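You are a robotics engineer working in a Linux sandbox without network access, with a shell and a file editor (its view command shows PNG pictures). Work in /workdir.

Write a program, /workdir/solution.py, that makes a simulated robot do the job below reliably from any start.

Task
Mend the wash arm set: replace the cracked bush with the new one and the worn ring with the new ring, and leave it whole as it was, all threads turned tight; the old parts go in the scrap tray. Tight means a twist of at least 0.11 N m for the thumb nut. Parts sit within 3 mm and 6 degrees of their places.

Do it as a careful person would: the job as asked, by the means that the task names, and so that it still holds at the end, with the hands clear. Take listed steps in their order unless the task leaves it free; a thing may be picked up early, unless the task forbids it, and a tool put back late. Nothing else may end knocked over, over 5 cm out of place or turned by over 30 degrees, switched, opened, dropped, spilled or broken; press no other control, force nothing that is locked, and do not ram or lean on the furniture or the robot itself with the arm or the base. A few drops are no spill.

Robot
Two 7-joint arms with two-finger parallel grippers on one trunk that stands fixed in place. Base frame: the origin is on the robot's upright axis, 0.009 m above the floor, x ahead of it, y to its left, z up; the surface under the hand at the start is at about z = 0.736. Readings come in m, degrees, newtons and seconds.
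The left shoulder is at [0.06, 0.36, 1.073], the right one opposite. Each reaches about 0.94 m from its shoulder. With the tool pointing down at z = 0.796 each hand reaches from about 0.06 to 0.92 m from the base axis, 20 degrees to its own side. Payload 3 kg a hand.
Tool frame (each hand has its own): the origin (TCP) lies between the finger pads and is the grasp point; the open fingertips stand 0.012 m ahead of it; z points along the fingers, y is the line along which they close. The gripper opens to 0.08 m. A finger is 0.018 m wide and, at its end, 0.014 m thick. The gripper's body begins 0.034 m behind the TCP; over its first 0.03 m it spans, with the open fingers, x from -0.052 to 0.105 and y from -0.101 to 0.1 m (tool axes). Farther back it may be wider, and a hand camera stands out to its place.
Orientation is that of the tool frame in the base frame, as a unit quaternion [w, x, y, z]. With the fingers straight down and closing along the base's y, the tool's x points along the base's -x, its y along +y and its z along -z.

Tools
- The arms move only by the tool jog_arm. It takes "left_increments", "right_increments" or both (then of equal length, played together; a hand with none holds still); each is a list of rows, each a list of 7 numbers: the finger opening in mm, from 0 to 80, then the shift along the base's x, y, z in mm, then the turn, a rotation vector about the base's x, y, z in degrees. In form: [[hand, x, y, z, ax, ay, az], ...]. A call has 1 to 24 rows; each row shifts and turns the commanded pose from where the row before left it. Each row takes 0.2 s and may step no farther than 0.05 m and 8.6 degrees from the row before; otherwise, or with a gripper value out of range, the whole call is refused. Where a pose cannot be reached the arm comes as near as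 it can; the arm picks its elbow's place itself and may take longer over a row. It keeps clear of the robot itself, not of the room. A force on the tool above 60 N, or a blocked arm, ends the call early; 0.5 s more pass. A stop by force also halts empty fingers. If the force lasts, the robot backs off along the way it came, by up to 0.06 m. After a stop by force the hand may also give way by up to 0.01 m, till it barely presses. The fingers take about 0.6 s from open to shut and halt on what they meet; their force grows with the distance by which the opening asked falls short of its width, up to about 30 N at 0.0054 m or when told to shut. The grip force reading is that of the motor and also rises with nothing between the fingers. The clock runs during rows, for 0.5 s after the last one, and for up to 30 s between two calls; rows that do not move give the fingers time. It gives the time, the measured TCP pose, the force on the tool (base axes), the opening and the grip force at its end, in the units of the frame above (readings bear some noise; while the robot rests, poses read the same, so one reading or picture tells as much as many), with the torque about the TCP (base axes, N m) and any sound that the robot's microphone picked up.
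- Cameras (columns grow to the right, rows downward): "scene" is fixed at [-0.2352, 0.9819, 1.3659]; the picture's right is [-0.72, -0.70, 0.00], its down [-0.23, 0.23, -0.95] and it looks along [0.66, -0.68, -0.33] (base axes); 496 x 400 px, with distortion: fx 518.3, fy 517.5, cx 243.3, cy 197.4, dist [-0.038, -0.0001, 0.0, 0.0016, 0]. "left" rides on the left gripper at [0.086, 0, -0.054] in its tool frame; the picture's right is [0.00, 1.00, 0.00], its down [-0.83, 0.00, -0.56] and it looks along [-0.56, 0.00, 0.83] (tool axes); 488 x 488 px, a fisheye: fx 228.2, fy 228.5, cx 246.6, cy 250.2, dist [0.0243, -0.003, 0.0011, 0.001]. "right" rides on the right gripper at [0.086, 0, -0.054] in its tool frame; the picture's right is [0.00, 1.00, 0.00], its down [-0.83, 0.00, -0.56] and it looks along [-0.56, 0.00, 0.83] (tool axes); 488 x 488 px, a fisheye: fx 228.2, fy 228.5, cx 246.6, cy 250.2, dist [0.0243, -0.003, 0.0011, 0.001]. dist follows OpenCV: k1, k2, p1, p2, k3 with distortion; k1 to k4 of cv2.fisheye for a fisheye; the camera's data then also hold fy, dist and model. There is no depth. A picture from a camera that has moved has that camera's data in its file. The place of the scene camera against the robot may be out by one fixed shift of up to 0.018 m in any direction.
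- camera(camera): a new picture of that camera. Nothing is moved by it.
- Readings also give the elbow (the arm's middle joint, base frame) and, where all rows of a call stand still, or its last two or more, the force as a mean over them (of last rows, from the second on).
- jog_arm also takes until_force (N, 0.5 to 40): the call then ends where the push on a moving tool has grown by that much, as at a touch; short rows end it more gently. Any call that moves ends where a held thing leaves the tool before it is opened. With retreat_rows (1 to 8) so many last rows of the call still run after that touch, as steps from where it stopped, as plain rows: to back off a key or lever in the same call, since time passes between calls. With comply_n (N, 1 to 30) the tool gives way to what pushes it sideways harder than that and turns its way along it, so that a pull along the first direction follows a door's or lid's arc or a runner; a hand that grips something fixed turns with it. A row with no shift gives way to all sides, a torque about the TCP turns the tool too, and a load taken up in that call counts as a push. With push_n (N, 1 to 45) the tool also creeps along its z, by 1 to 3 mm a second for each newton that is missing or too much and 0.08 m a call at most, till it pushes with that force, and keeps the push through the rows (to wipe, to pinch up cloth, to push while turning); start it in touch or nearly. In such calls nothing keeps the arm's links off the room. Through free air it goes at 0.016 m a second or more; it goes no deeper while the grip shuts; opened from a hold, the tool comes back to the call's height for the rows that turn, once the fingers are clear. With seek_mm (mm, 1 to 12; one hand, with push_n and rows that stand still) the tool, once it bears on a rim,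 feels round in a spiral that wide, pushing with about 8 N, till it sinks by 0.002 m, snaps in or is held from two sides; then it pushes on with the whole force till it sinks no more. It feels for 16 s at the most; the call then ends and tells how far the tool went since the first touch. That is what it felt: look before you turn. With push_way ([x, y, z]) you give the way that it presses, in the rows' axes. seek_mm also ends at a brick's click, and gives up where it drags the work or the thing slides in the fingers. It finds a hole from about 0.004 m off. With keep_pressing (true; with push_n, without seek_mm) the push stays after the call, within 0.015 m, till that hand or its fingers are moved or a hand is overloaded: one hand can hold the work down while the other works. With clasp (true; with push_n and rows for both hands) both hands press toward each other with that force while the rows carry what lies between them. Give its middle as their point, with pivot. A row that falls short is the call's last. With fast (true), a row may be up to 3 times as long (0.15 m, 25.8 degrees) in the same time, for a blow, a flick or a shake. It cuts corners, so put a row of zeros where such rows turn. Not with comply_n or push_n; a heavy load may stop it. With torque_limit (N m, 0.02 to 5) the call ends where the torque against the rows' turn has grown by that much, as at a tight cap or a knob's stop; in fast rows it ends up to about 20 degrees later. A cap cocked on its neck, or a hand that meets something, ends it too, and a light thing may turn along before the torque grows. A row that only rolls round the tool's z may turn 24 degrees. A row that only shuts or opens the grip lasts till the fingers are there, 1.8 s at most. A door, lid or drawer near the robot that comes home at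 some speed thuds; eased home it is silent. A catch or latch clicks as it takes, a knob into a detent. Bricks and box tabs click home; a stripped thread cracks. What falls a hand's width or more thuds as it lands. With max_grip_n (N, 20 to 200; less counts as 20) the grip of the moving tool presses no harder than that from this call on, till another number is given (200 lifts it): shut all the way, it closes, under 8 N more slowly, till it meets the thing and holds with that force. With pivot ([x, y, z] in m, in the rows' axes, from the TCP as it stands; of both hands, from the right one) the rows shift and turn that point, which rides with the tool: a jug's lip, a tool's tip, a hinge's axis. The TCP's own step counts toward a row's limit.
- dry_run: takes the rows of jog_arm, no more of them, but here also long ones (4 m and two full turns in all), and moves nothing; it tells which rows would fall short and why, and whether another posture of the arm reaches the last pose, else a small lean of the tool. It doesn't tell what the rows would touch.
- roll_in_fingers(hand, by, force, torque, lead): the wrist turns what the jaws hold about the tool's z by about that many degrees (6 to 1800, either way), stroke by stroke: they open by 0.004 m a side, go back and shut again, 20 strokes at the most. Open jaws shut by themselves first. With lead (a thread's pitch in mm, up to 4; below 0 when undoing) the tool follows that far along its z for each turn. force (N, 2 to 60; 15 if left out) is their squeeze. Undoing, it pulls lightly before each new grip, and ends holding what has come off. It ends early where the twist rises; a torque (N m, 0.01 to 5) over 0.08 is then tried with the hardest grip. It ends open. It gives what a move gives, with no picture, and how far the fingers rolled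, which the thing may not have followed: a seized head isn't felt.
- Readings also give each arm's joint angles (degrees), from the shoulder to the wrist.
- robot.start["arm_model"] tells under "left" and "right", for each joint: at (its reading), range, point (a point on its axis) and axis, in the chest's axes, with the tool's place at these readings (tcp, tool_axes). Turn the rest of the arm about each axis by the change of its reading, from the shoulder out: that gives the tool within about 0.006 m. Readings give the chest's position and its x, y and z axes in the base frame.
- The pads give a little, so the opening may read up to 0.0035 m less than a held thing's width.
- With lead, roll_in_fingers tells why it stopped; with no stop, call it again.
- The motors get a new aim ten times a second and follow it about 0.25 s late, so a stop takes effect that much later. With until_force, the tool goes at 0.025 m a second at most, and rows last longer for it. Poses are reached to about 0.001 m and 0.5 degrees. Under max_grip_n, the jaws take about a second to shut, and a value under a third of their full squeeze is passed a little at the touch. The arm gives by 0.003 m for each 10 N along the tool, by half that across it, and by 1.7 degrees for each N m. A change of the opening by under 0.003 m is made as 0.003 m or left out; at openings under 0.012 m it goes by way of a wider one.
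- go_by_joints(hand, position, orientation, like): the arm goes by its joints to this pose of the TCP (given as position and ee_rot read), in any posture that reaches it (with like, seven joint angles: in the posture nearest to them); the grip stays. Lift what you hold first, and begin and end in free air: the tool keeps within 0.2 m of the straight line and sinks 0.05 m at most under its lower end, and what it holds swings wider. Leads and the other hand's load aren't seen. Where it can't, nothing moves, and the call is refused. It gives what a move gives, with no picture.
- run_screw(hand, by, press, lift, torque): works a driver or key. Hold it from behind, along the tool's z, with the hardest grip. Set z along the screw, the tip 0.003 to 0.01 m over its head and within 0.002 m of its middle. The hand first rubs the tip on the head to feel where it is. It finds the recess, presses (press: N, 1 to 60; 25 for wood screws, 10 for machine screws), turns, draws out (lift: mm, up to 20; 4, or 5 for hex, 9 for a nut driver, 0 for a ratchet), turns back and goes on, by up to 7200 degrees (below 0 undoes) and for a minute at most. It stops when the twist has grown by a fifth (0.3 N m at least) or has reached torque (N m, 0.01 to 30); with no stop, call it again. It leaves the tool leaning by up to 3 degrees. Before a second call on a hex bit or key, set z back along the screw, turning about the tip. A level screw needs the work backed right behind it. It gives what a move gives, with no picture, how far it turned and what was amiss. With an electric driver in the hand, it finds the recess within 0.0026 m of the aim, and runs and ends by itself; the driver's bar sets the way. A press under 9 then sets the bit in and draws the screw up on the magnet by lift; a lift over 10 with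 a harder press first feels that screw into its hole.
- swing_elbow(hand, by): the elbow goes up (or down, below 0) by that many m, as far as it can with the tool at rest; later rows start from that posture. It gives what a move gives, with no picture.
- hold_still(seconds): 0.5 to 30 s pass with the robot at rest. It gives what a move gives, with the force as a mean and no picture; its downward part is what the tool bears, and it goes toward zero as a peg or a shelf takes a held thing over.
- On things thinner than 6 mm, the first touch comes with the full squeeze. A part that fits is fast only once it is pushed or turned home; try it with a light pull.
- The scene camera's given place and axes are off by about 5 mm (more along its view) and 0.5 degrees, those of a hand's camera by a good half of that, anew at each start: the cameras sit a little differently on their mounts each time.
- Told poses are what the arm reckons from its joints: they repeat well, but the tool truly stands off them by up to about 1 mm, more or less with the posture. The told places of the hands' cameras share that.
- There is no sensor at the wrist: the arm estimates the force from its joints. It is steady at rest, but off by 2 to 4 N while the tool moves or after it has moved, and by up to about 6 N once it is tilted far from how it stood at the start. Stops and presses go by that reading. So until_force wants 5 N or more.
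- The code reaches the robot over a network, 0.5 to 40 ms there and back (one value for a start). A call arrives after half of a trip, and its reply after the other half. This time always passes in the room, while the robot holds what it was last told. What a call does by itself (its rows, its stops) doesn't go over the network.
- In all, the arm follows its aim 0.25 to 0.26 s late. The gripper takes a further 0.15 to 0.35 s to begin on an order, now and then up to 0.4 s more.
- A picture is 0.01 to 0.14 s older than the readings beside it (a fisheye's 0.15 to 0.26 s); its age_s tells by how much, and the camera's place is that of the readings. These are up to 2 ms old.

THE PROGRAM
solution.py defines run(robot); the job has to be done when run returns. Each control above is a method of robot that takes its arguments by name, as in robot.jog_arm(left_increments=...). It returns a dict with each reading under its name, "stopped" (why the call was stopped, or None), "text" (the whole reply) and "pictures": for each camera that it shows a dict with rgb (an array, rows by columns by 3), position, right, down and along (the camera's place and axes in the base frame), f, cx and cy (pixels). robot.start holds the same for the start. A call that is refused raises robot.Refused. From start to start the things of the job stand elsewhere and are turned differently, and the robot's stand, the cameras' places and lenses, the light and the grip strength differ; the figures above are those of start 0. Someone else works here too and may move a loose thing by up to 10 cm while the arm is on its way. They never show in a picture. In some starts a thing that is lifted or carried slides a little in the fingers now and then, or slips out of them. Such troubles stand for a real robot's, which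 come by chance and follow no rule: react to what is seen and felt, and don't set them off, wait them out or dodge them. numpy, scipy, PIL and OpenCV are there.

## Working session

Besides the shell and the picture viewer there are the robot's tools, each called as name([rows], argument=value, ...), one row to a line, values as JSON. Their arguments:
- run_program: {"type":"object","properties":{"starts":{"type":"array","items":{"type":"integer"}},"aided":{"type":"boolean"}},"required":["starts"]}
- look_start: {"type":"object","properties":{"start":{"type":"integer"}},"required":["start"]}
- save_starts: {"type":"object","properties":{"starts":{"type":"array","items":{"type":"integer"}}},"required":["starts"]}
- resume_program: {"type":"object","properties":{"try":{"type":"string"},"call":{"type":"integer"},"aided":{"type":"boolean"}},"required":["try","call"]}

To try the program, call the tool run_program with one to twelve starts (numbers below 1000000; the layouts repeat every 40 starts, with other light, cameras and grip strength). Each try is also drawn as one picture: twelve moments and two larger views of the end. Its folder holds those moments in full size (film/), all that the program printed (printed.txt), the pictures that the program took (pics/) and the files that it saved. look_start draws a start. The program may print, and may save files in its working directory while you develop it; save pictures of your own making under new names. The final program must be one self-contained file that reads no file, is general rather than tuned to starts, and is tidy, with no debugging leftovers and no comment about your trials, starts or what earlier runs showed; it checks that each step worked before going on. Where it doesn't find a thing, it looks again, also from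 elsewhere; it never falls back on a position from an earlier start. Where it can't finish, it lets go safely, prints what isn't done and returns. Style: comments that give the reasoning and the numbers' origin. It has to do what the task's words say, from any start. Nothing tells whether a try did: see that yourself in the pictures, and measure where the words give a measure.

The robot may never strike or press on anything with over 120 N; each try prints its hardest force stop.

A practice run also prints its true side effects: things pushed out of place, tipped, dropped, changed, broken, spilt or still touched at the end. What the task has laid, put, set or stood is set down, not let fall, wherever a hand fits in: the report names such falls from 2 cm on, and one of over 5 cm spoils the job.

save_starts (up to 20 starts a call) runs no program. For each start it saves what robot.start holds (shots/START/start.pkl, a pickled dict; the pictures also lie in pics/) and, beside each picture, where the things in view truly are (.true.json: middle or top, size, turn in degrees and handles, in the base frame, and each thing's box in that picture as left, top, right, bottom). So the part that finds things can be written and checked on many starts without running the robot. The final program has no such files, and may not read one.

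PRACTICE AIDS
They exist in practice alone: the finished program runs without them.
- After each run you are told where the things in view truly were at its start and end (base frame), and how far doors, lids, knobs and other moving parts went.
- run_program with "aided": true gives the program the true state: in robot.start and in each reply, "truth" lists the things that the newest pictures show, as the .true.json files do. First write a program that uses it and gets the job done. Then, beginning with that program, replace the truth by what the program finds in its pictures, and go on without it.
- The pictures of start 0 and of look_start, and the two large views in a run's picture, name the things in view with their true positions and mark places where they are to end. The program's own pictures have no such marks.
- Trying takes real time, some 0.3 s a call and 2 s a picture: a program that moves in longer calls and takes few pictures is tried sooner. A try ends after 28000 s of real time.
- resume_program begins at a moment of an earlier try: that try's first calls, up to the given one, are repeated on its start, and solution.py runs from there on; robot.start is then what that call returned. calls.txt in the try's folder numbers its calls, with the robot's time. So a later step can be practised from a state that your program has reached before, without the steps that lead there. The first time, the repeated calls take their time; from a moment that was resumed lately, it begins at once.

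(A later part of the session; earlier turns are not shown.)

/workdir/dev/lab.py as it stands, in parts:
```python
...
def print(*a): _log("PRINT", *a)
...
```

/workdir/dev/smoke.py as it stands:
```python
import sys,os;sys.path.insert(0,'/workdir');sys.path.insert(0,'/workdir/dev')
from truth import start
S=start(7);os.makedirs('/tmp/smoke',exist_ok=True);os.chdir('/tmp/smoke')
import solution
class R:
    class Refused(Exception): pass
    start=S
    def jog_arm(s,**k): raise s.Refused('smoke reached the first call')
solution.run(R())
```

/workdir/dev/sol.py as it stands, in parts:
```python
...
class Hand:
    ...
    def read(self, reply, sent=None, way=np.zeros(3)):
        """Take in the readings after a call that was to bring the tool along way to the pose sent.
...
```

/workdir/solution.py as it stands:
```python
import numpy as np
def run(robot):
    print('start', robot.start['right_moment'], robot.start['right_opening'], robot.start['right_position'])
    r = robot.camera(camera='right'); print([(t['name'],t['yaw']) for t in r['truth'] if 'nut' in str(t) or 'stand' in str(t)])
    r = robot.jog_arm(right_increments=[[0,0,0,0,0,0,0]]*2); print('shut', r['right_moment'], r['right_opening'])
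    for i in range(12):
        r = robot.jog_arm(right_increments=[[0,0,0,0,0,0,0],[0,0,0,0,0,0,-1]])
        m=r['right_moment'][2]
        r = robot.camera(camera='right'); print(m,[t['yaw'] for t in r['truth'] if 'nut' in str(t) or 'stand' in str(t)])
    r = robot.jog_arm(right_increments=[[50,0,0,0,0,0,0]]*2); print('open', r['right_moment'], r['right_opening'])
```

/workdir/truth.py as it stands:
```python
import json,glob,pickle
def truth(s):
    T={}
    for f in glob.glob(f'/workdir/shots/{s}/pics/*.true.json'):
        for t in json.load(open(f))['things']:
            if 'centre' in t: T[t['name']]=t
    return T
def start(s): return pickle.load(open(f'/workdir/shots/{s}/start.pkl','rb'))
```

```bash
cd /workdir && cp dev/sol.py solution.py && python3 - <<'EOF'
import ast,re,collections
s=open('solution.py').read(); t=ast.parse(s)
words=collections.Counter(re.findall(r'[A-Za-z_]\w*',s))
for n in ast.walk(t):
    if isinstance(n,(ast.FunctionDef,ast.ClassDef)) and words[n.name]<2: print('unused def',n.name)
    if isinstance(n,ast.Name) and isinstance(n.ctx,ast.Store) and words[n.id]<2: print('unused name',n.id)
    if isinstance(n,ast.Attribute) and isinstance(n.ctx,ast.Store) and words[n.attr]<2: print('unused attr',n.attr)
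    if isinstance(n,ast.alias) and words[n.asname or n.name]<2: print('unused import',n.name)
EOF
grep -n -i "truth\|open(\|imwrite\|pickle\|trial\|debug\|TODO\|earlier run\|start [0-9]\|practice" solution.py; grep -n "print(" solution.py; grep -n "#" solution.py | grep -v "# ---" | sed 's/^\([0-9]*\):.*# /\1 /' | cut -c1-130
```

```text
unused def __matmul__
1052:            trials = [view.best_shift(part.outline(pose.local(view.camera.p))[::2], pose, shifts) for pose in poses]
1054:                    for _, pose in sorted(trials, key=lambda trial: -trial[0])[:3]]
1104:        trials = sorted(map(slid, [part.pose, *filter(shows_pitch, pitched)]), key=lambda trial: -trial[0])
1105:        stayed, moved = measured(part.pose), best(measured(pose) for _, pose in trials[:8])
854:            print(f"The {self.side} arm keeps its posture: {refusal}")
1833:                print(f"Trying again: {mishap}.")
1962:                    print(f"While taking the {hand.side} hand away: {trouble}.")
1972:        print("Done: the set is whole and tight, and the old parts are in the tray.")
1974:        print(f"Stopped: {trouble}. Not done: {'; '.join(name for name, _ in steps)}.")
26 TCP over the board in transit: a held part passes 10 over the nut
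27 height over the grip from which a lying part is measured
28 tool lean at which the palm passes the spindle to reach the bush
29 least gap planned to anything that is not to be touched
30 a touch: over the force estimate's error of 2 to 4 N
31 s: a picture is up to 0.26 s old, and the arm sways a little longer
32 the stud's M8 thread
33 N m: the 0.11 asked for, and three times the 0.09 by which the arm's estimate scatters
34 N m by which that estimate swings on a running thread; the loose stand turns along at 0.7
35 one turn of the wrist on the nut, of the 328 that its joint has
36 from the TCP back to where the wrist's axes meet
37 from the shoulder to there; the arm is at its end at 805
38 how far round its last place a thing is sought: it may have been moved by 100
39 ahead of the trunk, where a part passes from hand to hand
40 tilt beyond which a part may not fall back on its foot when it is laid down
41 grips that one part may take on its way, changes of hand included
59 Geometry
168 Models. An outline is an array of edge points, each followed by the edge's
169 direction, as seen from an eye. A thing's origin is the middle of its foot, and
170 its x runs along its long side.
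251 from beyond it, the lower corner stands out
253 the nozzles' slots
262 from beyond it, the far side of an end cap stands out
265 the nozzles, which the tube hides from far below
311 level points on its upper side that show its colour
312 logs of red to green, blue to green and green to the board's
313 whether its yaw matters
315 how far off that pose may be
330 between the jaws
331 its foot over the board when it sits on the spindle
332 TCP over its foot: the fingertips, 12 lower, stay off the board
333 TCP from its bore, towards the camera
334 of the tool, at the spindle
335 further (back, width) by which to take it after a fall
337 where it has been brought to be laid down
338 the aims at which a hand has gone for it
359 off its middle, so that the other hand has room as well
361 higher up, should it lie on something
381 Any lower, and the palm would stand on the stud while the ring is in its seat.
390 Its hub sits too deep for the fingers, so it is held by a blade, so far out
391 that the box on the hand's back passes the spindle by 8.
399 Steel mirrors whatever is round it; only the brass nozzles have a colour of their own.
407 The plate counts as lower than it is by the margin, so that what lies on it can be gripped.
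429 half sizes of the green board; its x points away from the robot
431 its logs of red and blue to green where grey things look grey
432 half sizes and height of the top of the stand's plate, inside its bevel
433 heights at which the spindle's shaft and its thread end
435 Other things stand behind the board and beside it, so the hand keeps out of there.
440 Vision
480 the hand's own solids, as far as they are to hide things
487 Exposure and colour cast change from picture to picture; the board is the reference.
549 Grain makes slopes of 1 to 2 grey levels a pixel.
593 the share of the visible outline that lies on an edge
594 the share of the outline that is in view
595 the points of it that are in view
646 x along the view
671 Motion
680 a further turn in base axes, towards the other hand
700 the opening asked for
701 what it holds
702 that part's pose in tool axes
703 and its width where it is held
706 of the fingers, for the mount
730 the pads give by 3.5 at most
761 any further, and it is tipped
834 At full stretch the arm gives by 1 mm a newton, so it can be held back without a stop.
862 then any of its sides may lie between the jaws
864 askew, it is wider
889 The work place: where things are, and where there is room
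893 1 if all of the thing is in view, and agrees in edges and colour
905 under the hand
906 in it: it hides two thirds of the wash arm
925 the parts on the spindle, from the foot up
998 A ray that is a little off misses by more the longer and the flatter it is.
1013 each moved so that its top stays on the ray
1016 One corner of the stand or the tray looks like the next, so a turn has to be earned.
1029 Clutter can pass for a small outline more easily than for a long one.
1067 Points half way down show its colour from any side.
1080 once the place is known, every attitude gets another chance there
1087 a small one does not where the leaning hand sees a round part along its axis
1133 The bores have up to 1 mm of play on the spindle.
1150 The job
1158 the hand that works at the spindle
1198 Upright, the tool reaches 800; leaning it has to start well inside that.
1207 swing it where it lay
1242 The table is told to be at about 736; the fit finds the board's true height.
1388 The wrist stays on the inner side of the arm's line, or its joints would flip over.
1389 They have most room where it is about 690 from the shoulder.
1401 at the board's edge the jaws had better close along it
1406 Leaning, the TCP stays 3 short of the bore, which keeps the palm 10 off the spindle.
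1411 it may slope
1413 the jaws have to close across its axis
1417 Right beside the board, a finger has to stay above it; a leaning one would then miss the part.
1439 with room for a finger in between
1444 small parts show better on the green, and stand firmer off its edge
1446 the strip before the stand is the only one long enough for the arms
1448 if it has to be laid down again, something was amiss there
1451 30 lets a finger in between it and its neighbours
1463 The ring comes first and goes to one end, so that the bush has room.
1507 half the set's weight
1550 One view more tells nothing new of a part that lies askew.
1582 Leaning otherwise than at the grip, the hand topples a round part that stood on its rim.
1589 The giver's yaw turns the top towards the taker. For an arm their cameras point apart;
1590 on a round part their jaws lie crosswise.
1627 The fingertips touch at the latest. A tipped part is pressed till it turns level between them.
1629 a false touch, unless the part has slid down
1659 If it stands too high at a second place as well, it hangs lower in the fingers than it looks.
1672 The nut bears on the start of its thread, 8 over its seat.
1685 From right above, the wash arm's blade would hide the stand.
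1693 Seeking may drag the loose stand, and would lever the wash arm round in the fingers.
1706 A first stop may be an error of the force estimate, or the bore centring on the shaft's taper.
1739 following less would walk the loose stand along, grip by grip
1751 The first stroke is short, to see that the nut gives before the loose stand does.
1759 The thread is 7.5 long. Near its end, a pull far under the stand's weight tells.
1776 It bears on the stud; half a mm more presses it into the thread with 2 N.
1783 the twists read with open jaws: the estimate's zero is off by up to 0.25 N m
1784 Long strokes stop too late for a thread that comes tight, so they end 0.7 over the seat.
1814 A true twist goes away as the jaws open; an error of the estimate stays.
1834 then it may not lie as it seems to
1882 Only the upright hand fits into the tray.
```

```bash
cd /workdir/dev && grep -n "ranked\|scored" sol.py; sed -i 's/\btrials\b/scored/g; s/lambda trial: -trial\[0\]/lambda pair: -pair[0]/g' sol.py && sed -n '1050,1056p;1102,1107p' sol.py; awk 'length>120' sol.py; cp sol.py sol_v10.py; cp sol.py ../solution.py && python3 smoke.py | cut -c1-80; rm -rf /workdir/__pycache__
```

```text
            shifts = grid(range(-6, 7, 3), range(-6, 7, 3), [0, 15, 35, 70, 110]) @ [(1, 0, 0), (0, 1, 0), ray / ray[2]]
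            poses = [part.spun(flat, axes) for axes in attitudes]
            scored = [view.best_shift(part.outline(pose.local(view.camera.p))[::2], pose, shifts) for pose in poses]
            return [in_depth(fit([view], part.outline, pose, play, part.solids, blockers).pose, unit(ray))
                    for _, pose in sorted(scored, key=lambda pair: -pair[0])[:3]]

        def in_depth(pose, ray):
        hold = view.tool.inverse() @ part.pose
        pitched = [view.tool @ Pose(R=turn(y=pitch)) @ hold for pitch in range(-48, 49, 3)]
        scored = sorted(map(slid, [part.pose, *filter(shows_pitch, pitched)]), key=lambda pair: -pair[0])
        stayed, moved = measured(part.pose), best(measured(pose) for _, pose in scored[:8])
        return moved if moved and not (stayed and stayed.score > moved.score - 0.03) else stayed

Stopped: smoke reached the first call. Not done: find the set, the new parts and
While taking the left hand away: smoke reached the first call.
While taking the right hand away: smoke reached the first call.
```

run_program(starts=[132,133,134,135,136,137,138,139,140,141,142,143])

```text
start 132: the program ran to its end; ended at 558 s after 376 calls; force stops 0; side effects: none; picture: runs/050_start132/film.png
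truly, at the start (base frame, m): new bush middle [0.607, 0.114, 0.753], turned 121.0 degrees; grey wash arm middle [0.788, 0.039, 0.815], turned -80.0 degrees; new ring middle [0.546, 0.212, 0.751], turned -172.0 degrees; steel rinse arm middle [0.788, 0.039, 0.854], turned -80.0 degrees; thumb nut middle [0.788, 0.039, 0.875], turned -80.0 degrees; cracked bush middle [0.788, 0.039, 0.793], turned -80.0 degrees; worn ring middle [0.788, 0.039, 0.836], turned -80.0 degrees; scrap tray top [0.739, -0.285, 0.749], turned -80.0 degrees; scrap tray middle [0.739, -0.285, 0.76], turned -80.0 degrees
truly, at the end (base frame, m): new bush middle [0.789, 0.038, 0.793], turned 41.0 degrees; grey wash arm middle [0.788, 0.038, 0.815], turned -80.0 degrees; new ring middle [0.789, 0.038, 0.836], turned -82.0 degrees; steel rinse arm middle [0.789, 0.038, 0.854], turned -80.0 degrees; thumb nut middle [0.788, 0.038, 0.875], turned 155.0 degrees; cracked bush middle [0.735, -0.273, 0.757], turned -77.0 degrees; worn ring middle [0.745, -0.32, 0.756], turned -80.0 degrees; scrap tray top [0.739, -0.285, 0.749], turned -80.0 degrees
Done: the set is whole and tight, and the old parts are in the tray.

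start 133: the program ran to its end; ended at 522 s after 362 calls; force stops 0; side effects: none; picture: runs/050_start133/film.png
truly, at the start (base frame, m): new bush middle [0.59, 0.222, 0.767], turned -15.0 degrees; grey wash arm middle [0.705, -0.033, 0.829], turned -97.0 degrees; new ring middle [0.564, 0.115, 0.766], turned -49.0 degrees; steel rinse arm middle [0.705, -0.033, 0.868], turned -97.0 degrees; thumb nut middle [0.705, -0.033, 0.889], turned -97.0 degrees; cracked bush middle [0.705, -0.033, 0.807], turned -97.0 degrees; worn ring middle [0.705, -0.033, 0.85], turned -97.0 degrees; scrap tray top [0.563, -0.328, 0.763], turned -97.0 degrees; scrap tray middle [0.563, -0.328, 0.774], turned -97.0 degrees; green kit board middle [0.676, -0.029, 0.756], turned -97.0 degrees; service stand middle [0.705, -0.033, 0.826], turned -97.0 degrees
truly, at the end (base frame, m): new bush middle [0.705, -0.032, 0.807], turned -57.0 degrees; grey wash arm middle [0.706, -0.032, 0.829], turned -97.0 degrees; new ring middle [0.705, -0.032, 0.85], turned -49.0 degrees; steel rinse arm middle [0.706, -0.032, 0.868], turned -97.0 degrees; thumb nut middle [0.705, -0.032, 0.889], turned 138.0 degrees; cracked bush middle [0.561, -0.337, 0.771], turned -122.0 degrees; worn ring middle [0.566, -0.29, 0.77], turned -97.0 degrees; scrap tray top [0.563, -0.327, 0.763], turned -97.0 degrees; scrap tray middle [0.563, -0.327, 0.774], turned -97.0 degrees; red crew t-shirt middle [0.693, -0.598, 0.797], its own corners (two of the hem, then the upper outer ends) [[0.599, -0.594, 0.756], [0.705, -0.581, 0.755], [0.597, -0.716, 0.765], [0.632, -0.53, 0.754]], the middle of its top edge [0.798, -0.643, 0.758], 12% lying open
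Done: the set is whole and tight, and the old parts are in the tray.

start 134: the program ran to its end; ended at 645 s after 478 calls; force stops 0; side effects: none; picture: runs/050_start134/film.png
truly, at the start (base frame, m): new bush middle [0.743, 0.044, 0.757], turned 37.0 degrees; grey wash arm middle [0.778, -0.192, 0.819], turned -105.0 degrees; new ring middle [0.734, -0.049, 0.756], turned 157.0 degrees; steel rinse arm middle [0.778, -0.192, 0.858], turned -105.0 degrees; thumb nut middle [0.778, -0.192, 0.879], turned -105.0 degrees; cracked bush middle [0.778, -0.192, 0.797], turned -105.0 degrees; worn ring middle [0.778, -0.192, 0.84], turned -105.0 degrees; scrap tray top [0.598, -0.465, 0.753], turned -105.0 degrees; scrap tray middle [0.598, -0.465, 0.764], turned -105.0 degrees; green kit board middle [0.749, -0.184, 0.746], turned -105.0 degrees; service stand middle [0.778, -0.192, 0.815], turned -105.0 degrees
truly, at the end (base frame, m): new bush middle [0.778, -0.191, 0.797], turned -12.0 degrees; grey wash arm middle [0.778, -0.19, 0.819], turned -106.0 degrees; new ring middle [0.777, -0.191, 0.84], turned 127.0 degrees; steel rinse arm middle [0.777, -0.19, 0.858], turned -106.0 degrees; thumb nut middle [0.777, -0.191, 0.879], turned 129.0 degrees; cracked bush middle [0.595, -0.475, 0.761], turned -130.0 degrees; worn ring middle [0.607, -0.428, 0.76], turned -105.0 degrees; scrap tray top [0.598, -0.465, 0.753], turned -105.0 degrees; scrap tray middle [0.598, -0.465, 0.764], turned -105.0 degrees
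Trying again: the new ring is not where it was.
Done: the set is whole and tight, and the old parts are in the tray.

start 135: the program ran to its end; ended at 557 s after 389 calls; force stops 0; side effects: none; picture: runs/050_start135/film.png
truly, at the start (base frame, m): new bush middle [0.538, 0.198, 0.751], turned -176.0 degrees; grey wash arm middle [0.717, 0.005, 0.813], turned -87.0 degrees; new ring middle [0.638, 0.169, 0.75], turned -11.0 degrees; steel rinse arm middle [0.717, 0.005, 0.852], turned -87.0 degrees; thumb nut middle [0.717, 0.005, 0.873], turned -87.0 degrees; cracked bush middle [0.717, 0.005, 0.791], turned -87.0 degrees; worn ring middle [0.717, 0.005, 0.834], turned -87.0 degrees; scrap tray top [0.627, -0.31, 0.747], turned -87.0 degrees; scrap tray middle [0.627, -0.31, 0.758], turned -87.0 degrees; service stand middle [0.717, 0.005, 0.81], turned -87.0 degrees; green kit board middle [0.687, 0.003, 0.74], turned -87.0 degrees
truly, at the end (base frame, m): new bush middle [0.717, 0.005, 0.791], turned 84.0 degrees; grey wash arm middle [0.717, 0.004, 0.813], turned -88.0 degrees; new ring middle [0.716, 0.005, 0.834], turned -25.0 degrees; steel rinse arm middle [0.717, 0.004, 0.852], turned -87.0 degrees; thumb nut middle [0.717, 0.005, 0.873], turned 148.0 degrees; cracked bush middle [0.625, -0.298, 0.755], turned -106.0 degrees; worn ring middle [0.627, -0.345, 0.754], turned -72.0 degrees; scrap tray top [0.627, -0.31, 0.747], turned -87.0 degrees; scrap tray middle [0.627, -0.31, 0.758], turned -87.0 degrees
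Done: the set is whole and tight, and the old parts are in the tray.

start 136: the program ran to its end; ended at 536 s after 355 calls; force stops 0; side effects: none; picture: runs/050_start136/film.png
truly, at the start (base frame, m): new bush middle [0.587, 0.286, 0.753], turned -117.0 degrees; grey wash arm middle [0.768, 0.097, 0.815], turned -78.0 degrees; new ring middle [0.48, 0.161, 0.746], turned 142.0 degrees; steel rinse arm middle [0.768, 0.097, 0.854], turned -78.0 degrees; thumb nut middle [0.768, 0.097, 0.875], turned -78.0 degrees; cracked bush middle [0.768, 0.097, 0.793], turned -78.0 degrees; worn ring middle [0.768, 0.097, 0.836], turned -78.0 degrees; scrap tray top [0.727, -0.228, 0.749], turned -78.0 degrees; scrap tray middle [0.727, -0.228, 0.76], turned -78.0 degrees
truly, at the end (base frame, m): new bush middle [0.769, 0.097, 0.793], turned 142.0 degrees; grey wash arm middle [0.769, 0.096, 0.815], turned -79.0 degrees; new ring middle [0.769, 0.097, 0.836], turned 143.0 degrees; steel rinse arm middle [0.769, 0.096, 0.854], turned -79.0 degrees; thumb nut middle [0.769, 0.097, 0.875], turned 157.0 degrees; cracked bush middle [0.725, -0.218, 0.757], turned -98.0 degrees; worn ring middle [0.734, -0.263, 0.756], turned 146.0 degrees; scrap tray top [0.728, -0.228, 0.749], turned -78.0 degrees
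Done: the set is whole and tight, and the old parts are in the tray.

start 137: the program ran to its end; ended at 525 s after 336 calls; force stops 0; side effects: none; picture: runs/050_start137/film.png
truly, at the start (base frame, m): new bush middle [0.718, 0.231, 0.753], turned -73.0 degrees; grey wash arm middle [0.797, 0.052, 0.815], turned -84.0 degrees; new ring middle [0.546, 0.156, 0.746], turned 21.0 degrees; steel rinse arm middle [0.797, 0.052, 0.854], turned -84.0 degrees; thumb nut middle [0.797, 0.052, 0.876], turned -84.0 degrees; cracked bush middle [0.797, 0.052, 0.793], turned -84.0 degrees; worn ring middle [0.797, 0.052, 0.836], turned -84.0 degrees; scrap tray top [0.726, -0.268, 0.749], turned -84.0 degrees; scrap tray middle [0.726, -0.268, 0.76], turned -84.0 degrees
truly, at the end (base frame, m): new bush middle [0.797, 0.051, 0.793], turned -135.0 degrees; grey wash arm middle [0.797, 0.051, 0.815], turned -84.0 degrees; new ring middle [0.797, 0.052, 0.836], turned -69.0 degrees; steel rinse arm middle [0.797, 0.051, 0.854], turned -84.0 degrees; thumb nut middle [0.797, 0.051, 0.876], turned 151.0 degrees; cracked bush middle [0.725, -0.28, 0.757], turned -53.0 degrees; worn ring middle [0.721, -0.232, 0.756], turned -159.0 degrees; scrap tray top [0.726, -0.268, 0.749], turned -84.0 degrees
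Done: the set is whole and tight, and the old parts are in the tray.

start 138: the program ran to its end; ended at 600 s after 417 calls; force stops 0; side effects: none; picture: runs/050_start138/film.png
truly, at the start (base frame, m): new bush middle [0.466, 0.186, 0.744], turned -4.0 degrees; grey wash arm middle [0.762, 0.102, 0.812], turned -80.0 degrees; new ring middle [0.673, 0.308, 0.749], turned -11.0 degrees; steel rinse arm middle [0.762, 0.102, 0.851], turned -80.0 degrees; thumb nut middle [0.762, 0.102, 0.872], turned -80.0 degrees; cracked bush middle [0.762, 0.102, 0.79], turned -80.0 degrees; worn ring middle [0.762, 0.102, 0.833], turned -80.0 degrees; scrap tray top [0.715, -0.222, 0.746], turned -80.0 degrees; scrap tray middle [0.715, -0.222, 0.757], turned -80.0 degrees; service stand middle [0.762, 0.102, 0.808], turned -80.0 degrees; green kit board middle [0.733, 0.097, 0.739], turned -80.0 degrees
truly, at the end (base frame, m): new bush middle [0.762, 0.101, 0.79], turned -51.0 degrees; grey wash arm middle [0.763, 0.102, 0.812], turned -80.0 degrees; new ring middle [0.763, 0.102, 0.833], turned -5.0 degrees; steel rinse arm middle [0.763, 0.102, 0.851], turned -79.0 degrees; thumb nut middle [0.762, 0.102, 0.872], turned -109.0 degrees; cracked bush middle [0.712, -0.21, 0.754], turned -106.0 degrees; worn ring middle [0.72, -0.257, 0.753], turned -155.0 degrees; scrap tray top [0.715, -0.222, 0.746], turned -80.0 degrees
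Trying again: the steel rinse arm slipped out of the fingers.
Trying again: the thumb nut is not where it was.
Done: the set is whole and tight, and the old parts are in the tray.

start 139: the program ran to its end; ended at 465 s after 298 calls; force stops 0; side effects: none; picture: runs/050_start139/film.png
truly, at the start (base frame, m): new bush middle [0.481, 0.184, 0.755], turned -116.0 degrees; grey wash arm middle [0.702, 0.108, 0.818], turned -84.0 degrees; new ring middle [0.543, 0.226, 0.755], turned 146.0 degrees; steel rinse arm middle [0.702, 0.108, 0.857], turned -84.0 degrees; thumb nut middle [0.702, 0.108, 0.879], turned -84.0 degrees; cracked bush middle [0.702, 0.108, 0.796], turned -84.0 degrees; worn ring middle [0.702, 0.108, 0.839], turned -84.0 degrees; scrap tray top [0.631, -0.212, 0.752], turned -84.0 degrees; scrap tray middle [0.631, -0.212, 0.763], turned -84.0 degrees; service stand middle [0.702, 0.108, 0.815], turned -84.0 degrees; green kit board middle [0.672, 0.105, 0.745], turned -84.0 degrees
truly, at the end (base frame, m): new bush middle [0.701, 0.107, 0.796], turned -18.0 degrees; grey wash arm middle [0.7, 0.107, 0.818], turned -84.0 degrees; new ring middle [0.701, 0.108, 0.839], turned 145.0 degrees; steel rinse arm middle [0.701, 0.107, 0.857], turned -84.0 degrees; thumb nut middle [0.701, 0.108, 0.879], turned 159.0 degrees; cracked bush middle [0.63, -0.224, 0.76], turned -120.0 degrees; worn ring middle [0.626, -0.176, 0.759], turned -84.0 degrees; scrap tray top [0.63, -0.212, 0.752], turned -84.0 degrees
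Done: the set is whole and tight, and the old parts are in the tray.

start 140: the program ran to its end; ended at 515 s after 352 calls; force stops 0; side effects: none; picture: runs/050_start140/film.png
truly, at the start (base frame, m): new bush middle [0.728, 0.197, 0.763], turned 137.0 degrees; grey wash arm middle [0.755, 0.049, 0.825], turned -95.0 degrees; new ring middle [0.629, 0.279, 0.762], turned 108.0 degrees; steel rinse arm middle [0.755, 0.049, 0.864], turned -95.0 degrees; thumb nut middle [0.755, 0.049, 0.885], turned -95.0 degrees; cracked bush middle [0.755, 0.049, 0.803], turned -95.0 degrees; worn ring middle [0.755, 0.049, 0.846], turned -95.0 degrees; scrap tray top [0.624, -0.251, 0.759], turned -95.0 degrees; scrap tray middle [0.624, -0.251, 0.77], turned -95.0 degrees; service stand middle [0.755, 0.049, 0.822], turned -95.0 degrees; green kit board middle [0.725, 0.052, 0.752], turned -95.0 degrees
truly, at the end (base frame, m): new bush middle [0.755, 0.049, 0.803], turned 127.0 degrees; grey wash arm middle [0.755, 0.049, 0.825], turned -95.0 degrees; new ring middle [0.754, 0.05, 0.846], turned 108.0 degrees; steel rinse arm middle [0.754, 0.049, 0.864], turned -95.0 degrees; thumb nut middle [0.754, 0.05, 0.885], turned 141.0 degrees; cracked bush middle [0.621, -0.262, 0.767], turned -40.0 degrees; worn ring middle [0.625, -0.212, 0.766], turned 70.0 degrees; scrap tray top [0.624, -0.251, 0.759], turned -95.0 degrees; red crew t-shirt middle [0.764, -0.516, 0.793], its own corners (two of the hem, then the upper outer ends) [[0.67, -0.516, 0.752], [0.776, -0.499, 0.751], [0.673, -0.638, 0.761], [0.701, -0.451, 0.75]], the middle of its top edge [0.871, -0.557, 0.754], 12% lying open
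Done: the set is whole and tight, and the old parts are in the tray.

start 141: the program ran to its end; ended at 557 s after 395 calls; force stops 1, the hardest at 60 N; side effects: none; picture: runs/050_start141/film.png
truly, at the start (base frame, m): new bush middle [0.633, 0.268, 0.753], turned -55.0 degrees; grey wash arm middle [0.733, 0.045, 0.815], turned -81.0 degrees; new ring middle [0.631, 0.158, 0.752], turned -41.0 degrees; steel rinse arm middle [0.733, 0.045, 0.854], turned -81.0 degrees; thumb nut middle [0.733, 0.045, 0.875], turned -81.0 degrees; cracked bush middle [0.733, 0.045, 0.793], turned -81.0 degrees; worn ring middle [0.733, 0.045, 0.836], turned -81.0 degrees; scrap tray top [0.676, -0.277, 0.749], turned -81.0 degrees; scrap tray middle [0.676, -0.277, 0.76], turned -81.0 degrees; green kit board middle [0.704, 0.041, 0.742], turned -81.0 degrees; service stand middle [0.733, 0.045, 0.811], turned -81.0 degrees
truly, at the end (base frame, m): new bush middle [0.733, 0.045, 0.793], turned -102.0 degrees; grey wash arm middle [0.734, 0.045, 0.815], turned -82.0 degrees; new ring middle [0.734, 0.045, 0.836], turned -116.0 degrees; steel rinse arm middle [0.734, 0.045, 0.854], turned -82.0 degrees; thumb nut middle [0.733, 0.045, 0.875], turned 138.0 degrees; cracked bush middle [0.677, -0.29, 0.757], turned -56.0 degrees; worn ring middle [0.67, -0.24, 0.756], turned -141.0 degrees; scrap tray top [0.676, -0.277, 0.749], turned -81.0 degrees
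Trying again: the grey wash arm is not where it was.
Done: the set is whole and tight, and the old parts are in the tray.

start 142: the program ran to its end; ended at 498 s after 338 calls; force stops 0; side effects: none; picture: runs/050_start142/film.png
truly, at the start (base frame, m): new bush middle [0.729, 0.1, 0.76], turned 160.0 degrees; grey wash arm middle [0.715, -0.061, 0.822], turned -96.0 degrees; new ring middle [0.539, 0.143, 0.759], turned -162.0 degrees; steel rinse arm middle [0.715, -0.061, 0.861], turned -96.0 degrees; thumb nut middle [0.715, -0.061, 0.882], turned -96.0 degrees; cracked bush middle [0.715, -0.061, 0.8], turned -96.0 degrees; worn ring middle [0.715, -0.061, 0.843], turned -96.0 degrees; scrap tray top [0.581, -0.359, 0.756], turned -96.0 degrees; scrap tray middle [0.581, -0.359, 0.767], turned -96.0 degrees; service stand middle [0.715, -0.061, 0.819], turned -96.0 degrees; green kit board middle [0.685, -0.058, 0.749], turned -96.0 degrees
truly, at the end (base frame, m): new bush middle [0.716, -0.06, 0.8], turned 110.0 degrees; grey wash arm middle [0.716, -0.059, 0.822], turned -96.0 degrees; new ring middle [0.716, -0.059, 0.843], turned -162.0 degrees; steel rinse arm middle [0.715, -0.06, 0.861], turned -96.0 degrees; thumb nut middle [0.716, -0.06, 0.882], turned 137.0 degrees; cracked bush middle [0.579, -0.368, 0.764], turned -121.0 degrees; worn ring middle [0.584, -0.322, 0.763], turned -96.0 degrees; scrap tray top [0.581, -0.359, 0.756], turned -96.0 degrees; scrap tray middle [0.581, -0.359, 0.767], turned -96.0 degrees; red crew t-shirt middle [0.717, -0.626, 0.79], its own corners (two of the hem, then the upper outer ends) [[0.623, -0.625, 0.749], [0.729, -0.609, 0.748], [0.624, -0.746, 0.758], [0.654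, -0.56, 0.747]], the middle of its top edge [0.823, -0.669, 0.751], 12% lying open
Done: the set is whole and tight, and the old parts are in the tray.

start 143: the program ran to its end; ended at 517 s after 362 calls; force stops 0; side effects: none; picture: runs/050_start143/film.png
truly, at the start (base frame, m): new bush middle [0.437, 0.066, 0.759], turned -131.0 degrees; grey wash arm middle [0.698, -0.058, 0.827], turned -92.0 degrees; new ring middle [0.629, 0.134, 0.764], turned 22.0 degrees; steel rinse arm middle [0.698, -0.058, 0.866], turned -92.0 degrees; thumb nut middle [0.698, -0.058, 0.887], turned -92.0 degrees; cracked bush middle [0.698, -0.058, 0.805], turned -92.0 degrees; worn ring middle [0.698, -0.058, 0.848], turned -92.0 degrees; scrap tray top [0.582, -0.365, 0.761], turned -92.0 degrees; scrap tray middle [0.582, -0.365, 0.772], turned -92.0 degrees; green kit board middle [0.668, -0.057, 0.754], turned -92.0 degrees; service stand middle [0.698, -0.058, 0.824], turned -92.0 degrees
truly, at the end (base frame, m): new bush middle [0.698, -0.057, 0.805], turned -93.0 degrees; grey wash arm middle [0.698, -0.057, 0.827], turned -93.0 degrees; new ring middle [0.698, -0.058, 0.848], turned 110.0 degrees; steel rinse arm middle [0.698, -0.057, 0.866], turned -93.0 degrees; thumb nut middle [0.698, -0.058, 0.887], turned 136.0 degrees; cracked bush middle [0.583, -0.377, 0.769], turned -108.0 degrees; worn ring middle [0.585, -0.328, 0.768], turned -92.0 degrees; scrap tray top [0.583, -0.365, 0.761], turned -92.0 degrees; scrap tray middle [0.583, -0.365, 0.772], turned -92.0 degrees; red crew t-shirt middle [0.736, -0.622, 0.795], its own corners (two of the hem, then the upper outer ends) [[0.642, -0.627, 0.754], [0.746, -0.605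, 0.753], [0.651, -0.748, 0.763], [0.669, -0.561, 0.752]], the middle of its top edge [0.845, -0.658, 0.756], 12% lying open
Done: the set is whole and tight, and the old parts are in the tray.
```

```bash
cd /workdir && sed -n 40,110p runs/050_start141/calls.txt | awk '{printf "%s:%s%s ", $1,$2,substr($4,1,1)}'; echo; cat runs/031_start113/printed.txt; cat > solution.py <<'EOF'
def run(robot):
    print({k: v for k, v in robot.start.items() if k not in ('pictures', 'truth', 'arm_model') and not k.startswith(('chest','text'))})
EOF
```

```text
40:102.1j 41:105.6j 42:106.1c 43:109.6j 44:110.4j 45:111.2j 46:112.0j 47:112.0d 48:116.2j 49:116.6c 50:118.8j 51:120.3j 52:121.4j 53:122.7j 54:123.2c 55:123.2d 56:125.2j 57:125.6c 58:126.8j 59:127.7j 60:129.5j 61:131.5j 62:132.4j 63:132.5d 64:133.9j 65:134.4c 66:136.8j 67:138.3j 68:140.2j 69:141.5j 70:142.0c 71:142.6d 72:143.9j 73:144.3c 74:146.2j 75:147.1j 76:148.9j 77:151.5j 78:152.2j 79:152.4d 80:154.2j 81:154.7c 82:156.8j 83:158.2j 84:159.3j 85:160.6j 86:161.1c 87:164.4j 88:164.4d 89:168.5j 90:169.0c 91:171.2j 92:171.7c 93:172.7j 94:173.8j 95:175.6j 96:177.1j 97:177.3d 98:180.0j 99:180.5c 100:182.6j 101:184.1j 102:185.0j 103:186.4j 104:186.9c 105:190.2j 106:190.2d 107:193.3j 108:193.8c 109:196.1j 110:197.0j 
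Done: the set is whole and tight, and the old parts are in the tray.
```

View /workdir/runs/050_start141/film.png

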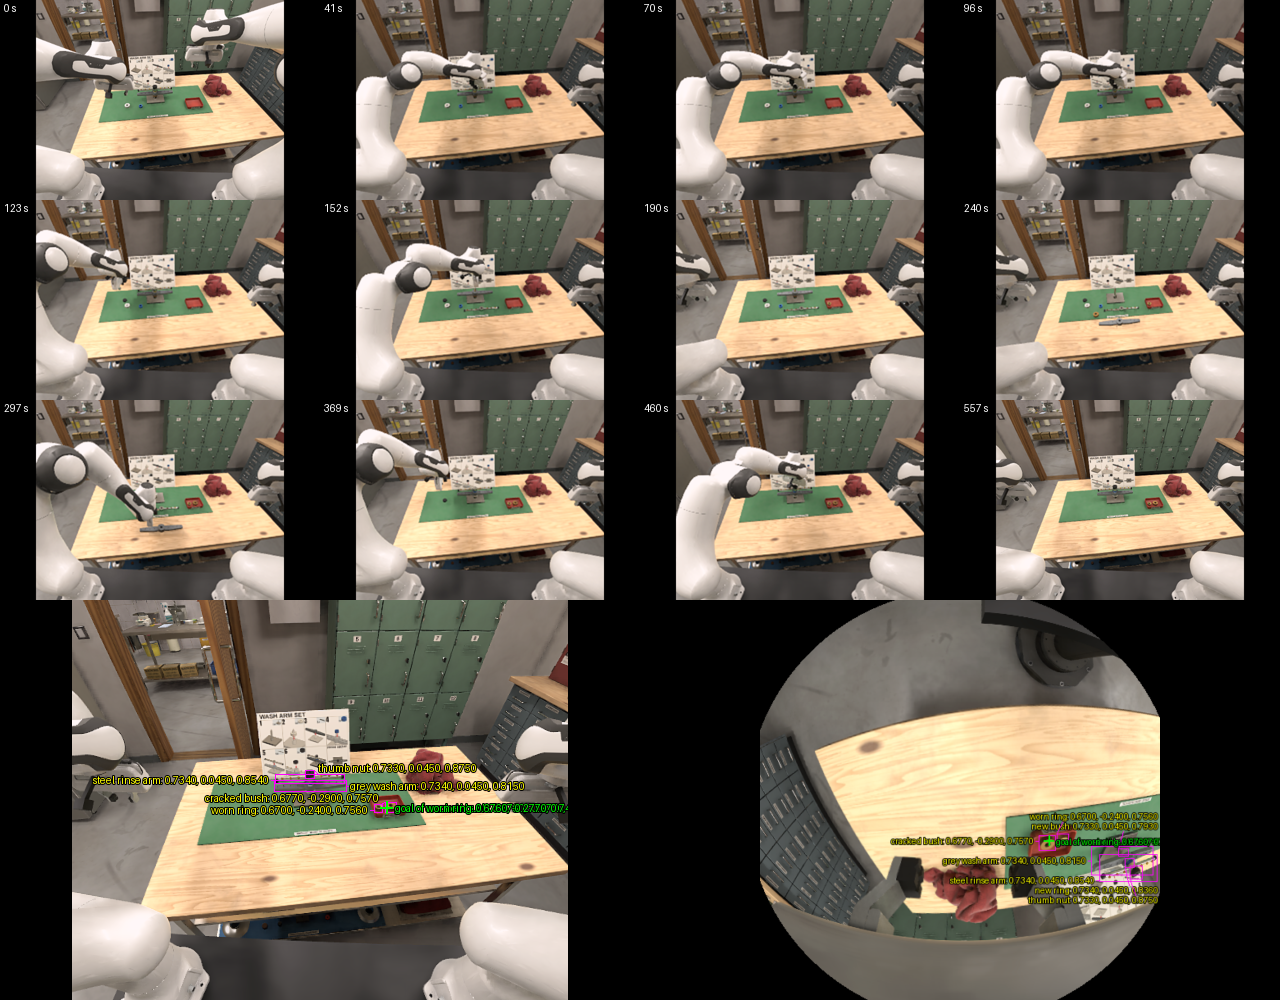

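resume_program(try="050_start141", call=100)

```text
start 141: the program ran to its end; ended at 183 s after 0 calls; force stops 1, the hardest at 60 N; side effects: sa old ring is still touched; picture: runs/051_start141/film.png
truly, at the start (base frame, m): new bush middle [0.633, 0.268, 0.753], turned -55.0 degrees; grey wash arm middle [0.733, 0.045, 0.815], turned -81.0 degrees; new ring middle [0.631, 0.158, 0.752], turned -41.0 degrees; steel rinse arm middle [0.733, 0.045, 0.854], turned -81.0 degrees; thumb nut middle [0.733, 0.045, 0.875], turned -81.0 degrees; cracked bush middle [0.733, 0.045, 0.793], turned -81.0 degrees; worn ring middle [0.733, 0.045, 0.836], turned -81.0 degrees; scrap tray top [0.676, -0.277, 0.749], turned -81.0 degrees; scrap tray middle [0.676, -0.277, 0.76], turned -81.0 degrees; green kit board middle [0.704, 0.041, 0.742], turned -81.0 degrees; service stand middle [0.733, 0.045, 0.811], turned -81.0 degrees
truly, at the end (base frame, m): new bush middle [0.633, 0.268, 0.753], turned -55.0 degrees; grey wash arm middle [0.733, 0.045, 0.815], turned -81.0 degrees; new ring middle [0.631, 0.158, 0.752], turned -41.0 degrees; steel rinse arm middle [0.605, -0.012, 0.756], turned -81.0 degrees; thumb nut middle [0.692, 0.301, 0.754], turned 6.0 degrees; cracked bush middle [0.733, 0.045, 0.793], turned -81.0 degrees; worn ring middle [0.67, -0.24, 0.77], turned -141.0 degrees; scrap tray top [0.676, -0.277, 0.749], turned -81.0 degrees; scrap tray middle [0.676, -0.277, 0.76], turned -81.0 degrees; green kit board middle [0.704, 0.041, 0.742], turned -81.0 degrees; service stand middle [0.733, 0.045, 0.811], turned -81.0 degrees; red crew t-shirt middle [0.873, -0.503, 0.782], its own corners (two of the hem, then the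 upper outer ends) [[0.782, -0.524, 0.742], [0.88, -0.483, 0.74], [0.813, -0.642, 0.751], [0.796, -0.454, 0.74]], the middle of its top edge [0.987, -0.518, 0.743], 12% lying open; wash arm leaflet middle [0.975, 0.081, 0.871], turned -81.0 degrees
{'stopped': None, 'time': 182.6, 'left_position': [0.4006, 0.5289, 1.0455], 'left_ee_rot': [0.002, -0.001, 1.0, 0.001], 'left_contact_force': [-1.2, 0.3, 0.4], 'left_moment': [-0.13, -0.13, 0.03], 'left_opening': 0.0418, 'left_grip_force': 0.0, 'left_joint angles': [-32.8, -28.3, 6.2, 150.9, 3.5, 57.1, -29.1], 'left_elbow': [-0.0001, 0.3111, 1.39], 'right_position': [0.6707, -0.2413, 0.7796], 'right_ee_rot': [0.0, 0.548, 0.836, 0.001], 'right_contact_force': [-0.5, 0.1, -0.5], 'right_moment': [-0.1, 0.0, -0.13], 'right_opening': 0.0282, 'right_grip_force': 56.4, 'right_joint angles': [8.7, 38.5, 2.3, 109.7, -2.5, 31.7, 79.0], 'right_elbow': [0.3179, -0.3169, 1.2689], "right joints allow a turn about the tool's z of": [70.0, -320.0], 'head pan, tilt': [2.0, 43.7], 'stops so far': '1, the hardest at 60 N'}
```

resume_program(try="050_start141", call=60)

```text
start 141: the program ran to its end; ended at 130 s after 0 calls; force stops 0; side effects: sa rinse is still touched; picture: runs/052_start141/film.png
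truly, at the start (base frame, m): new bush middle [0.633, 0.268, 0.753], turned -55.0 degrees; grey wash arm middle [0.733, 0.045, 0.815], turned -81.0 degrees; new ring middle [0.631, 0.158, 0.752], turned -41.0 degrees; steel rinse arm middle [0.733, 0.045, 0.854], turned -81.0 degrees; thumb nut middle [0.733, 0.045, 0.875], turned -81.0 degrees; cracked bush middle [0.733, 0.045, 0.793], turned -81.0 degrees; worn ring middle [0.733, 0.045, 0.836], turned -81.0 degrees; scrap tray top [0.676, -0.277, 0.749], turned -81.0 degrees; scrap tray middle [0.676, -0.277, 0.76], turned -81.0 degrees; green kit board middle [0.704, 0.041, 0.742], turned -81.0 degrees; service stand middle [0.733, 0.045, 0.811], turned -81.0 degrees
truly, at the end (base frame, m): new bush middle [0.633, 0.268, 0.753], turned -55.0 degrees; grey wash arm middle [0.733, 0.045, 0.815], turned -81.0 degrees; new ring middle [0.631, 0.158, 0.752], turned -41.0 degrees; steel rinse arm middle [0.733, 0.045, 0.854], turned -81.0 degrees; thumb nut middle [0.692, 0.301, 0.754], turned 6.0 degrees; cracked bush middle [0.733, 0.045, 0.793], turned -81.0 degrees; worn ring middle [0.733, 0.045, 0.836], turned -81.0 degrees; scrap tray top [0.676, -0.277, 0.749], turned -81.0 degrees; service stand middle [0.733, 0.045, 0.811], turned -81.0 degrees; green kit board middle [0.704, 0.041, 0.742], turned -81.0 degrees; wash arm leaflet middle [0.975, 0.081, 0.871], turned -81.0 degrees; scrap tray middle [0.676, -0.277, 0.76], turned -81.0 degrees
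{'stopped': None, 'time': 129.5, 'left_position': [0.7331, 0.0449, 0.8581], 'left_ee_rot': [0.0, 0.652, 0.758, 0.0], 'left_contact_force': [0.7, -0.3, 0.1], 'left_mean force': [0.79, -0.65, 0.03], 'left_moment': [-0.11, 0.18, 0.05], 'left_opening': 0.036, 'left_grip_force': 57.1, 'left_joint angles': [10.4, 51.3, 20.6, 75.3, -19.2, 56.7, -47.0], 'left_elbow': [0.345, 0.2781, 1.2101], 'right_position': [0.3999, -0.5301, 1.0427], 'right_ee_rot': [0.0, 0.0, 1.0, 0.0], 'right_contact_force': [-0.9, 0.7, 0.4], 'right_mean force': [-0.93, 0.76, 0.44], 'right_moment': [-0.25, -0.01, 0.07], 'right_opening': 0.08, 'right_grip_force': 0.1, 'right_joint angles': [-10.1, -28.9, -16.0, 150.9, -9.1, 57.4, -19.3], 'right_elbow': [-0.0259, -0.368, 1.388], "left joints allow a turn about the tool's z of": [170.0, -190.0], 'head pan, tilt': [2.0, 43.7]}
```

resume_program(try="050_start141", call=76)

```text
start 141: the program ran to its end; ended at 149 s after 0 calls; force stops 0; side effects: sa old ring is still touched; picture: runs/053_start141/film.png
truly, at the start (base frame, m): new bush middle [0.633, 0.268, 0.753], turned -55.0 degrees; grey wash arm middle [0.733, 0.045, 0.815], turned -81.0 degrees; new ring middle [0.631, 0.158, 0.752], turned -41.0 degrees; steel rinse arm middle [0.733, 0.045, 0.854], turned -81.0 degrees; thumb nut middle [0.733, 0.045, 0.875], turned -81.0 degrees; cracked bush middle [0.733, 0.045, 0.793], turned -81.0 degrees; worn ring middle [0.733, 0.045, 0.836], turned -81.0 degrees; scrap tray top [0.676, -0.277, 0.749], turned -81.0 degrees; scrap tray middle [0.676, -0.277, 0.76], turned -81.0 degrees; green kit board middle [0.704, 0.041, 0.742], turned -81.0 degrees; service stand middle [0.733, 0.045, 0.811], turned -81.0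 degrees
truly, at the end (base frame, m): new bush middle [0.633, 0.268, 0.753], turned -55.0 degrees; grey wash arm middle [0.733, 0.045, 0.815], turned -81.0 degrees; new ring middle [0.631, 0.158, 0.752], turned -41.0 degrees; steel rinse arm middle [0.605, -0.012, 0.756], turned -81.0 degrees; thumb nut middle [0.692, 0.301, 0.754], turned 6.0 degrees; cracked bush middle [0.733, 0.045, 0.793], turned -81.0 degrees; worn ring middle [0.733, 0.045, 0.836], turned -81.0 degrees; scrap tray top [0.676, -0.277, 0.749], turned -81.0 degrees; service stand middle [0.733, 0.045, 0.811], turned -81.0 degrees; green kit board middle [0.704, 0.041, 0.742], turned -81.0 degrees; wash arm leaflet middle [0.975, 0.081, 0.871], turned -81.0 degrees; scrap tray middle [0.676, -0.277, 0.76], turned -81.0 degrees
{'stopped': None, 'time': 148.9, 'left_position': [0.7335, 0.0442, 0.8455], 'left_ee_rot': [0.0, 0.653, 0.758, 0.001], 'left_contact_force': [-0.3, -0.5, 0.9], 'left_mean force': [-0.17, -0.51, 0.82], 'left_moment': [-0.02, 0.05, 0.06], 'left_opening': 0.0288, 'left_grip_force': 57.1, 'left_joint angles': [11.3, 52.4, 19.4, 75.1, -18.6, 55.6, -47.3], 'left_elbow': [0.347, 0.2751, 1.2041], 'right_position': [0.3999, -0.5301, 1.0427], 'right_ee_rot': [0.0, 0.0, 1.0, 0.0], 'right_contact_force': [-0.4, 0.3, 0.3], 'right_mean force': [-0.33, 0.23, 0.34], 'right_moment': [-0.12, -0.01, 0.06], 'right_opening': 0.08, 'right_grip_force': 0.1, 'right_joint angles': [-10.1, -28.9, -15.9, 150.9, -9.1, 57.4, -19.3], 'right_elbow': [-0.0259, -0.368, 1.388], "left joints allow a turn about the tool's z of": [170.0, -190.0], 'head pan, tilt': [2.0, 43.7]}
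```

resume_program(try="050_start141", call=78)

```text
start 141: the program ran to its end; ended at 152 s after 0 calls; force stops 0; side effects: sa old ring is still touched; picture: runs/054_start141/film.png
truly, at the start (base frame, m): new bush middle [0.633, 0.268, 0.753], turned -55.0 degrees; grey wash arm middle [0.733, 0.045, 0.815], turned -81.0 degrees; new ring middle [0.631, 0.158, 0.752], turned -41.0 degrees; steel rinse arm middle [0.733, 0.045, 0.854], turned -81.0 degrees; thumb nut middle [0.733, 0.045, 0.875], turned -81.0 degrees; cracked bush middle [0.733, 0.045, 0.793], turned -81.0 degrees; worn ring middle [0.733, 0.045, 0.836], turned -81.0 degrees; scrap tray top [0.676, -0.277, 0.749], turned -81.0 degrees; scrap tray middle [0.676, -0.277, 0.76], turned -81.0 degrees; green kit board middle [0.704, 0.041, 0.742], turned -81.0 degrees; service stand middle [0.733, 0.045, 0.811], turned -81.0 degrees
truly, at the end (base frame, m): new bush middle [0.633, 0.268, 0.753], turned -55.0 degrees; grey wash arm middle [0.733, 0.045, 0.815], turned -81.0 degrees; new ring middle [0.631, 0.158, 0.752], turned -41.0 degrees; steel rinse arm middle [0.605, -0.012, 0.756], turned -81.0 degrees; thumb nut middle [0.692, 0.301, 0.754], turned 6.0 degrees; cracked bush middle [0.733, 0.045, 0.793], turned -81.0 degrees; worn ring middle [0.733, 0.045, 0.901], turned -81.0 degrees; scrap tray top [0.676, -0.277, 0.749], turned -81.0 degrees; service stand middle [0.733, 0.045, 0.811], turned -81.0 degrees; green kit board middle [0.704, 0.041, 0.742], turned -81.0 degrees; wash arm leaflet middle [0.975, 0.081, 0.871], turned -81.0 degrees; scrap tray middle [0.676, -0.277, 0.76], turned -81.0 degrees
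{'stopped': None, 'time': 152.2, 'left_position': [0.7334, 0.0449, 0.9104], 'left_ee_rot': [0.0, 0.652, 0.758, 0.0], 'left_contact_force': [1.1, -0.1, 0.1], 'left_moment': [-0.05, 0.14, 0.03], 'left_opening': 0.0288, 'left_grip_force': 57.2, 'left_joint angles': [10.6, 46.9, 20.6, 74.8, -17.0, 61.2, -48.1], 'left_elbow': [0.3329, 0.2791, 1.233], 'right_position': [0.3999, -0.5301, 1.0428], 'right_ee_rot': [0.0, 0.0, 1.0, 0.0], 'right_contact_force': [-0.3, 0.2, 0.3], 'right_moment': [-0.11, 0.0, 0.06], 'right_opening': 0.08, 'right_grip_force': 0.1, 'right_joint angles': [-10.1, -28.9, -16.0, 150.9, -9.0, 57.4, -19.3], 'right_elbow': [-0.026, -0.368, 1.3878], "left joints allow a turn about the tool's z of": [170.0, -180.0], 'head pan, tilt': [2.0, 43.7]}
```

resume_program(try="050_start141", call=87)

```text
start 141: the program ran to its end; ended at 164 s after 0 calls; force stops 1, the hardest at 60 N; side effects: none; picture: runs/055_start141/film.png
truly, at the start (base frame, m): new bush middle [0.633, 0.268, 0.753], turned -55.0 degrees; grey wash arm middle [0.733, 0.045, 0.815], turned -81.0 degrees; new ring middle [0.631, 0.158, 0.752], turned -41.0 degrees; steel rinse arm middle [0.733, 0.045, 0.854], turned -81.0 degrees; thumb nut middle [0.733, 0.045, 0.875], turned -81.0 degrees; cracked bush middle [0.733, 0.045, 0.793], turned -81.0 degrees; worn ring middle [0.733, 0.045, 0.836], turned -81.0 degrees; scrap tray top [0.676, -0.277, 0.749], turned -81.0 degrees; scrap tray middle [0.676, -0.277, 0.76], turned -81.0 degrees; green kit board middle [0.704, 0.041, 0.742], turned -81.0 degrees; service stand middle [0.733, 0.045, 0.811], turned -81.0 degrees
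truly, at the end (base frame, m): new bush middle [0.633, 0.268, 0.753], turned -55.0 degrees; grey wash arm middle [0.733, 0.045, 0.815], turned -81.0 degrees; new ring middle [0.631, 0.158, 0.752], turned -41.0 degrees; steel rinse arm middle [0.605, -0.012, 0.756], turned -81.0 degrees; thumb nut middle [0.692, 0.301, 0.754], turned 6.0 degrees; cracked bush middle [0.733, 0.045, 0.793], turned -81.0 degrees; worn ring middle [0.538, 0.175, 0.752], turned -81.0 degrees; scrap tray top [0.676, -0.277, 0.749], turned -81.0 degrees
{'stopped': None, 'time': 164.4, 'left_position': [0.4007, 0.5289, 1.0455], 'left_ee_rot': [0.002, -0.001, 1.0, 0.001], 'left_contact_force': [0.4, -1.4, 0.2], 'left_moment': [0.11, 0.05, 0.01], 'left_opening': 0.0418, 'left_grip_force': 0.0, 'left_joint angles': [-32.8, -28.3, 6.2, 150.9, 3.5, 57.1, -29.1], 'left_elbow': [-0.0001, 0.3111, 1.39], 'right_position': [0.3999, -0.5302, 1.0428], 'right_ee_rot': [0.0, 0.0, 1.0, 0.0], 'right_contact_force': [0.1, 0.3, 0.8], 'right_moment': [-0.04, 0.08, -0.14], 'right_opening': 0.08, 'right_grip_force': 0.1, 'right_joint angles': [-10.1, -28.8, -16.0, 150.9, -9.0, 57.4, -19.3], 'right_elbow': [-0.026, -0.368, 1.3878], "left joints allow a turn about the tool's z of": [230.0, -190.0], 'head pan, tilt': [2.0, 43.7], 'stops so far': '1, the hardest at 60 N'}
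```

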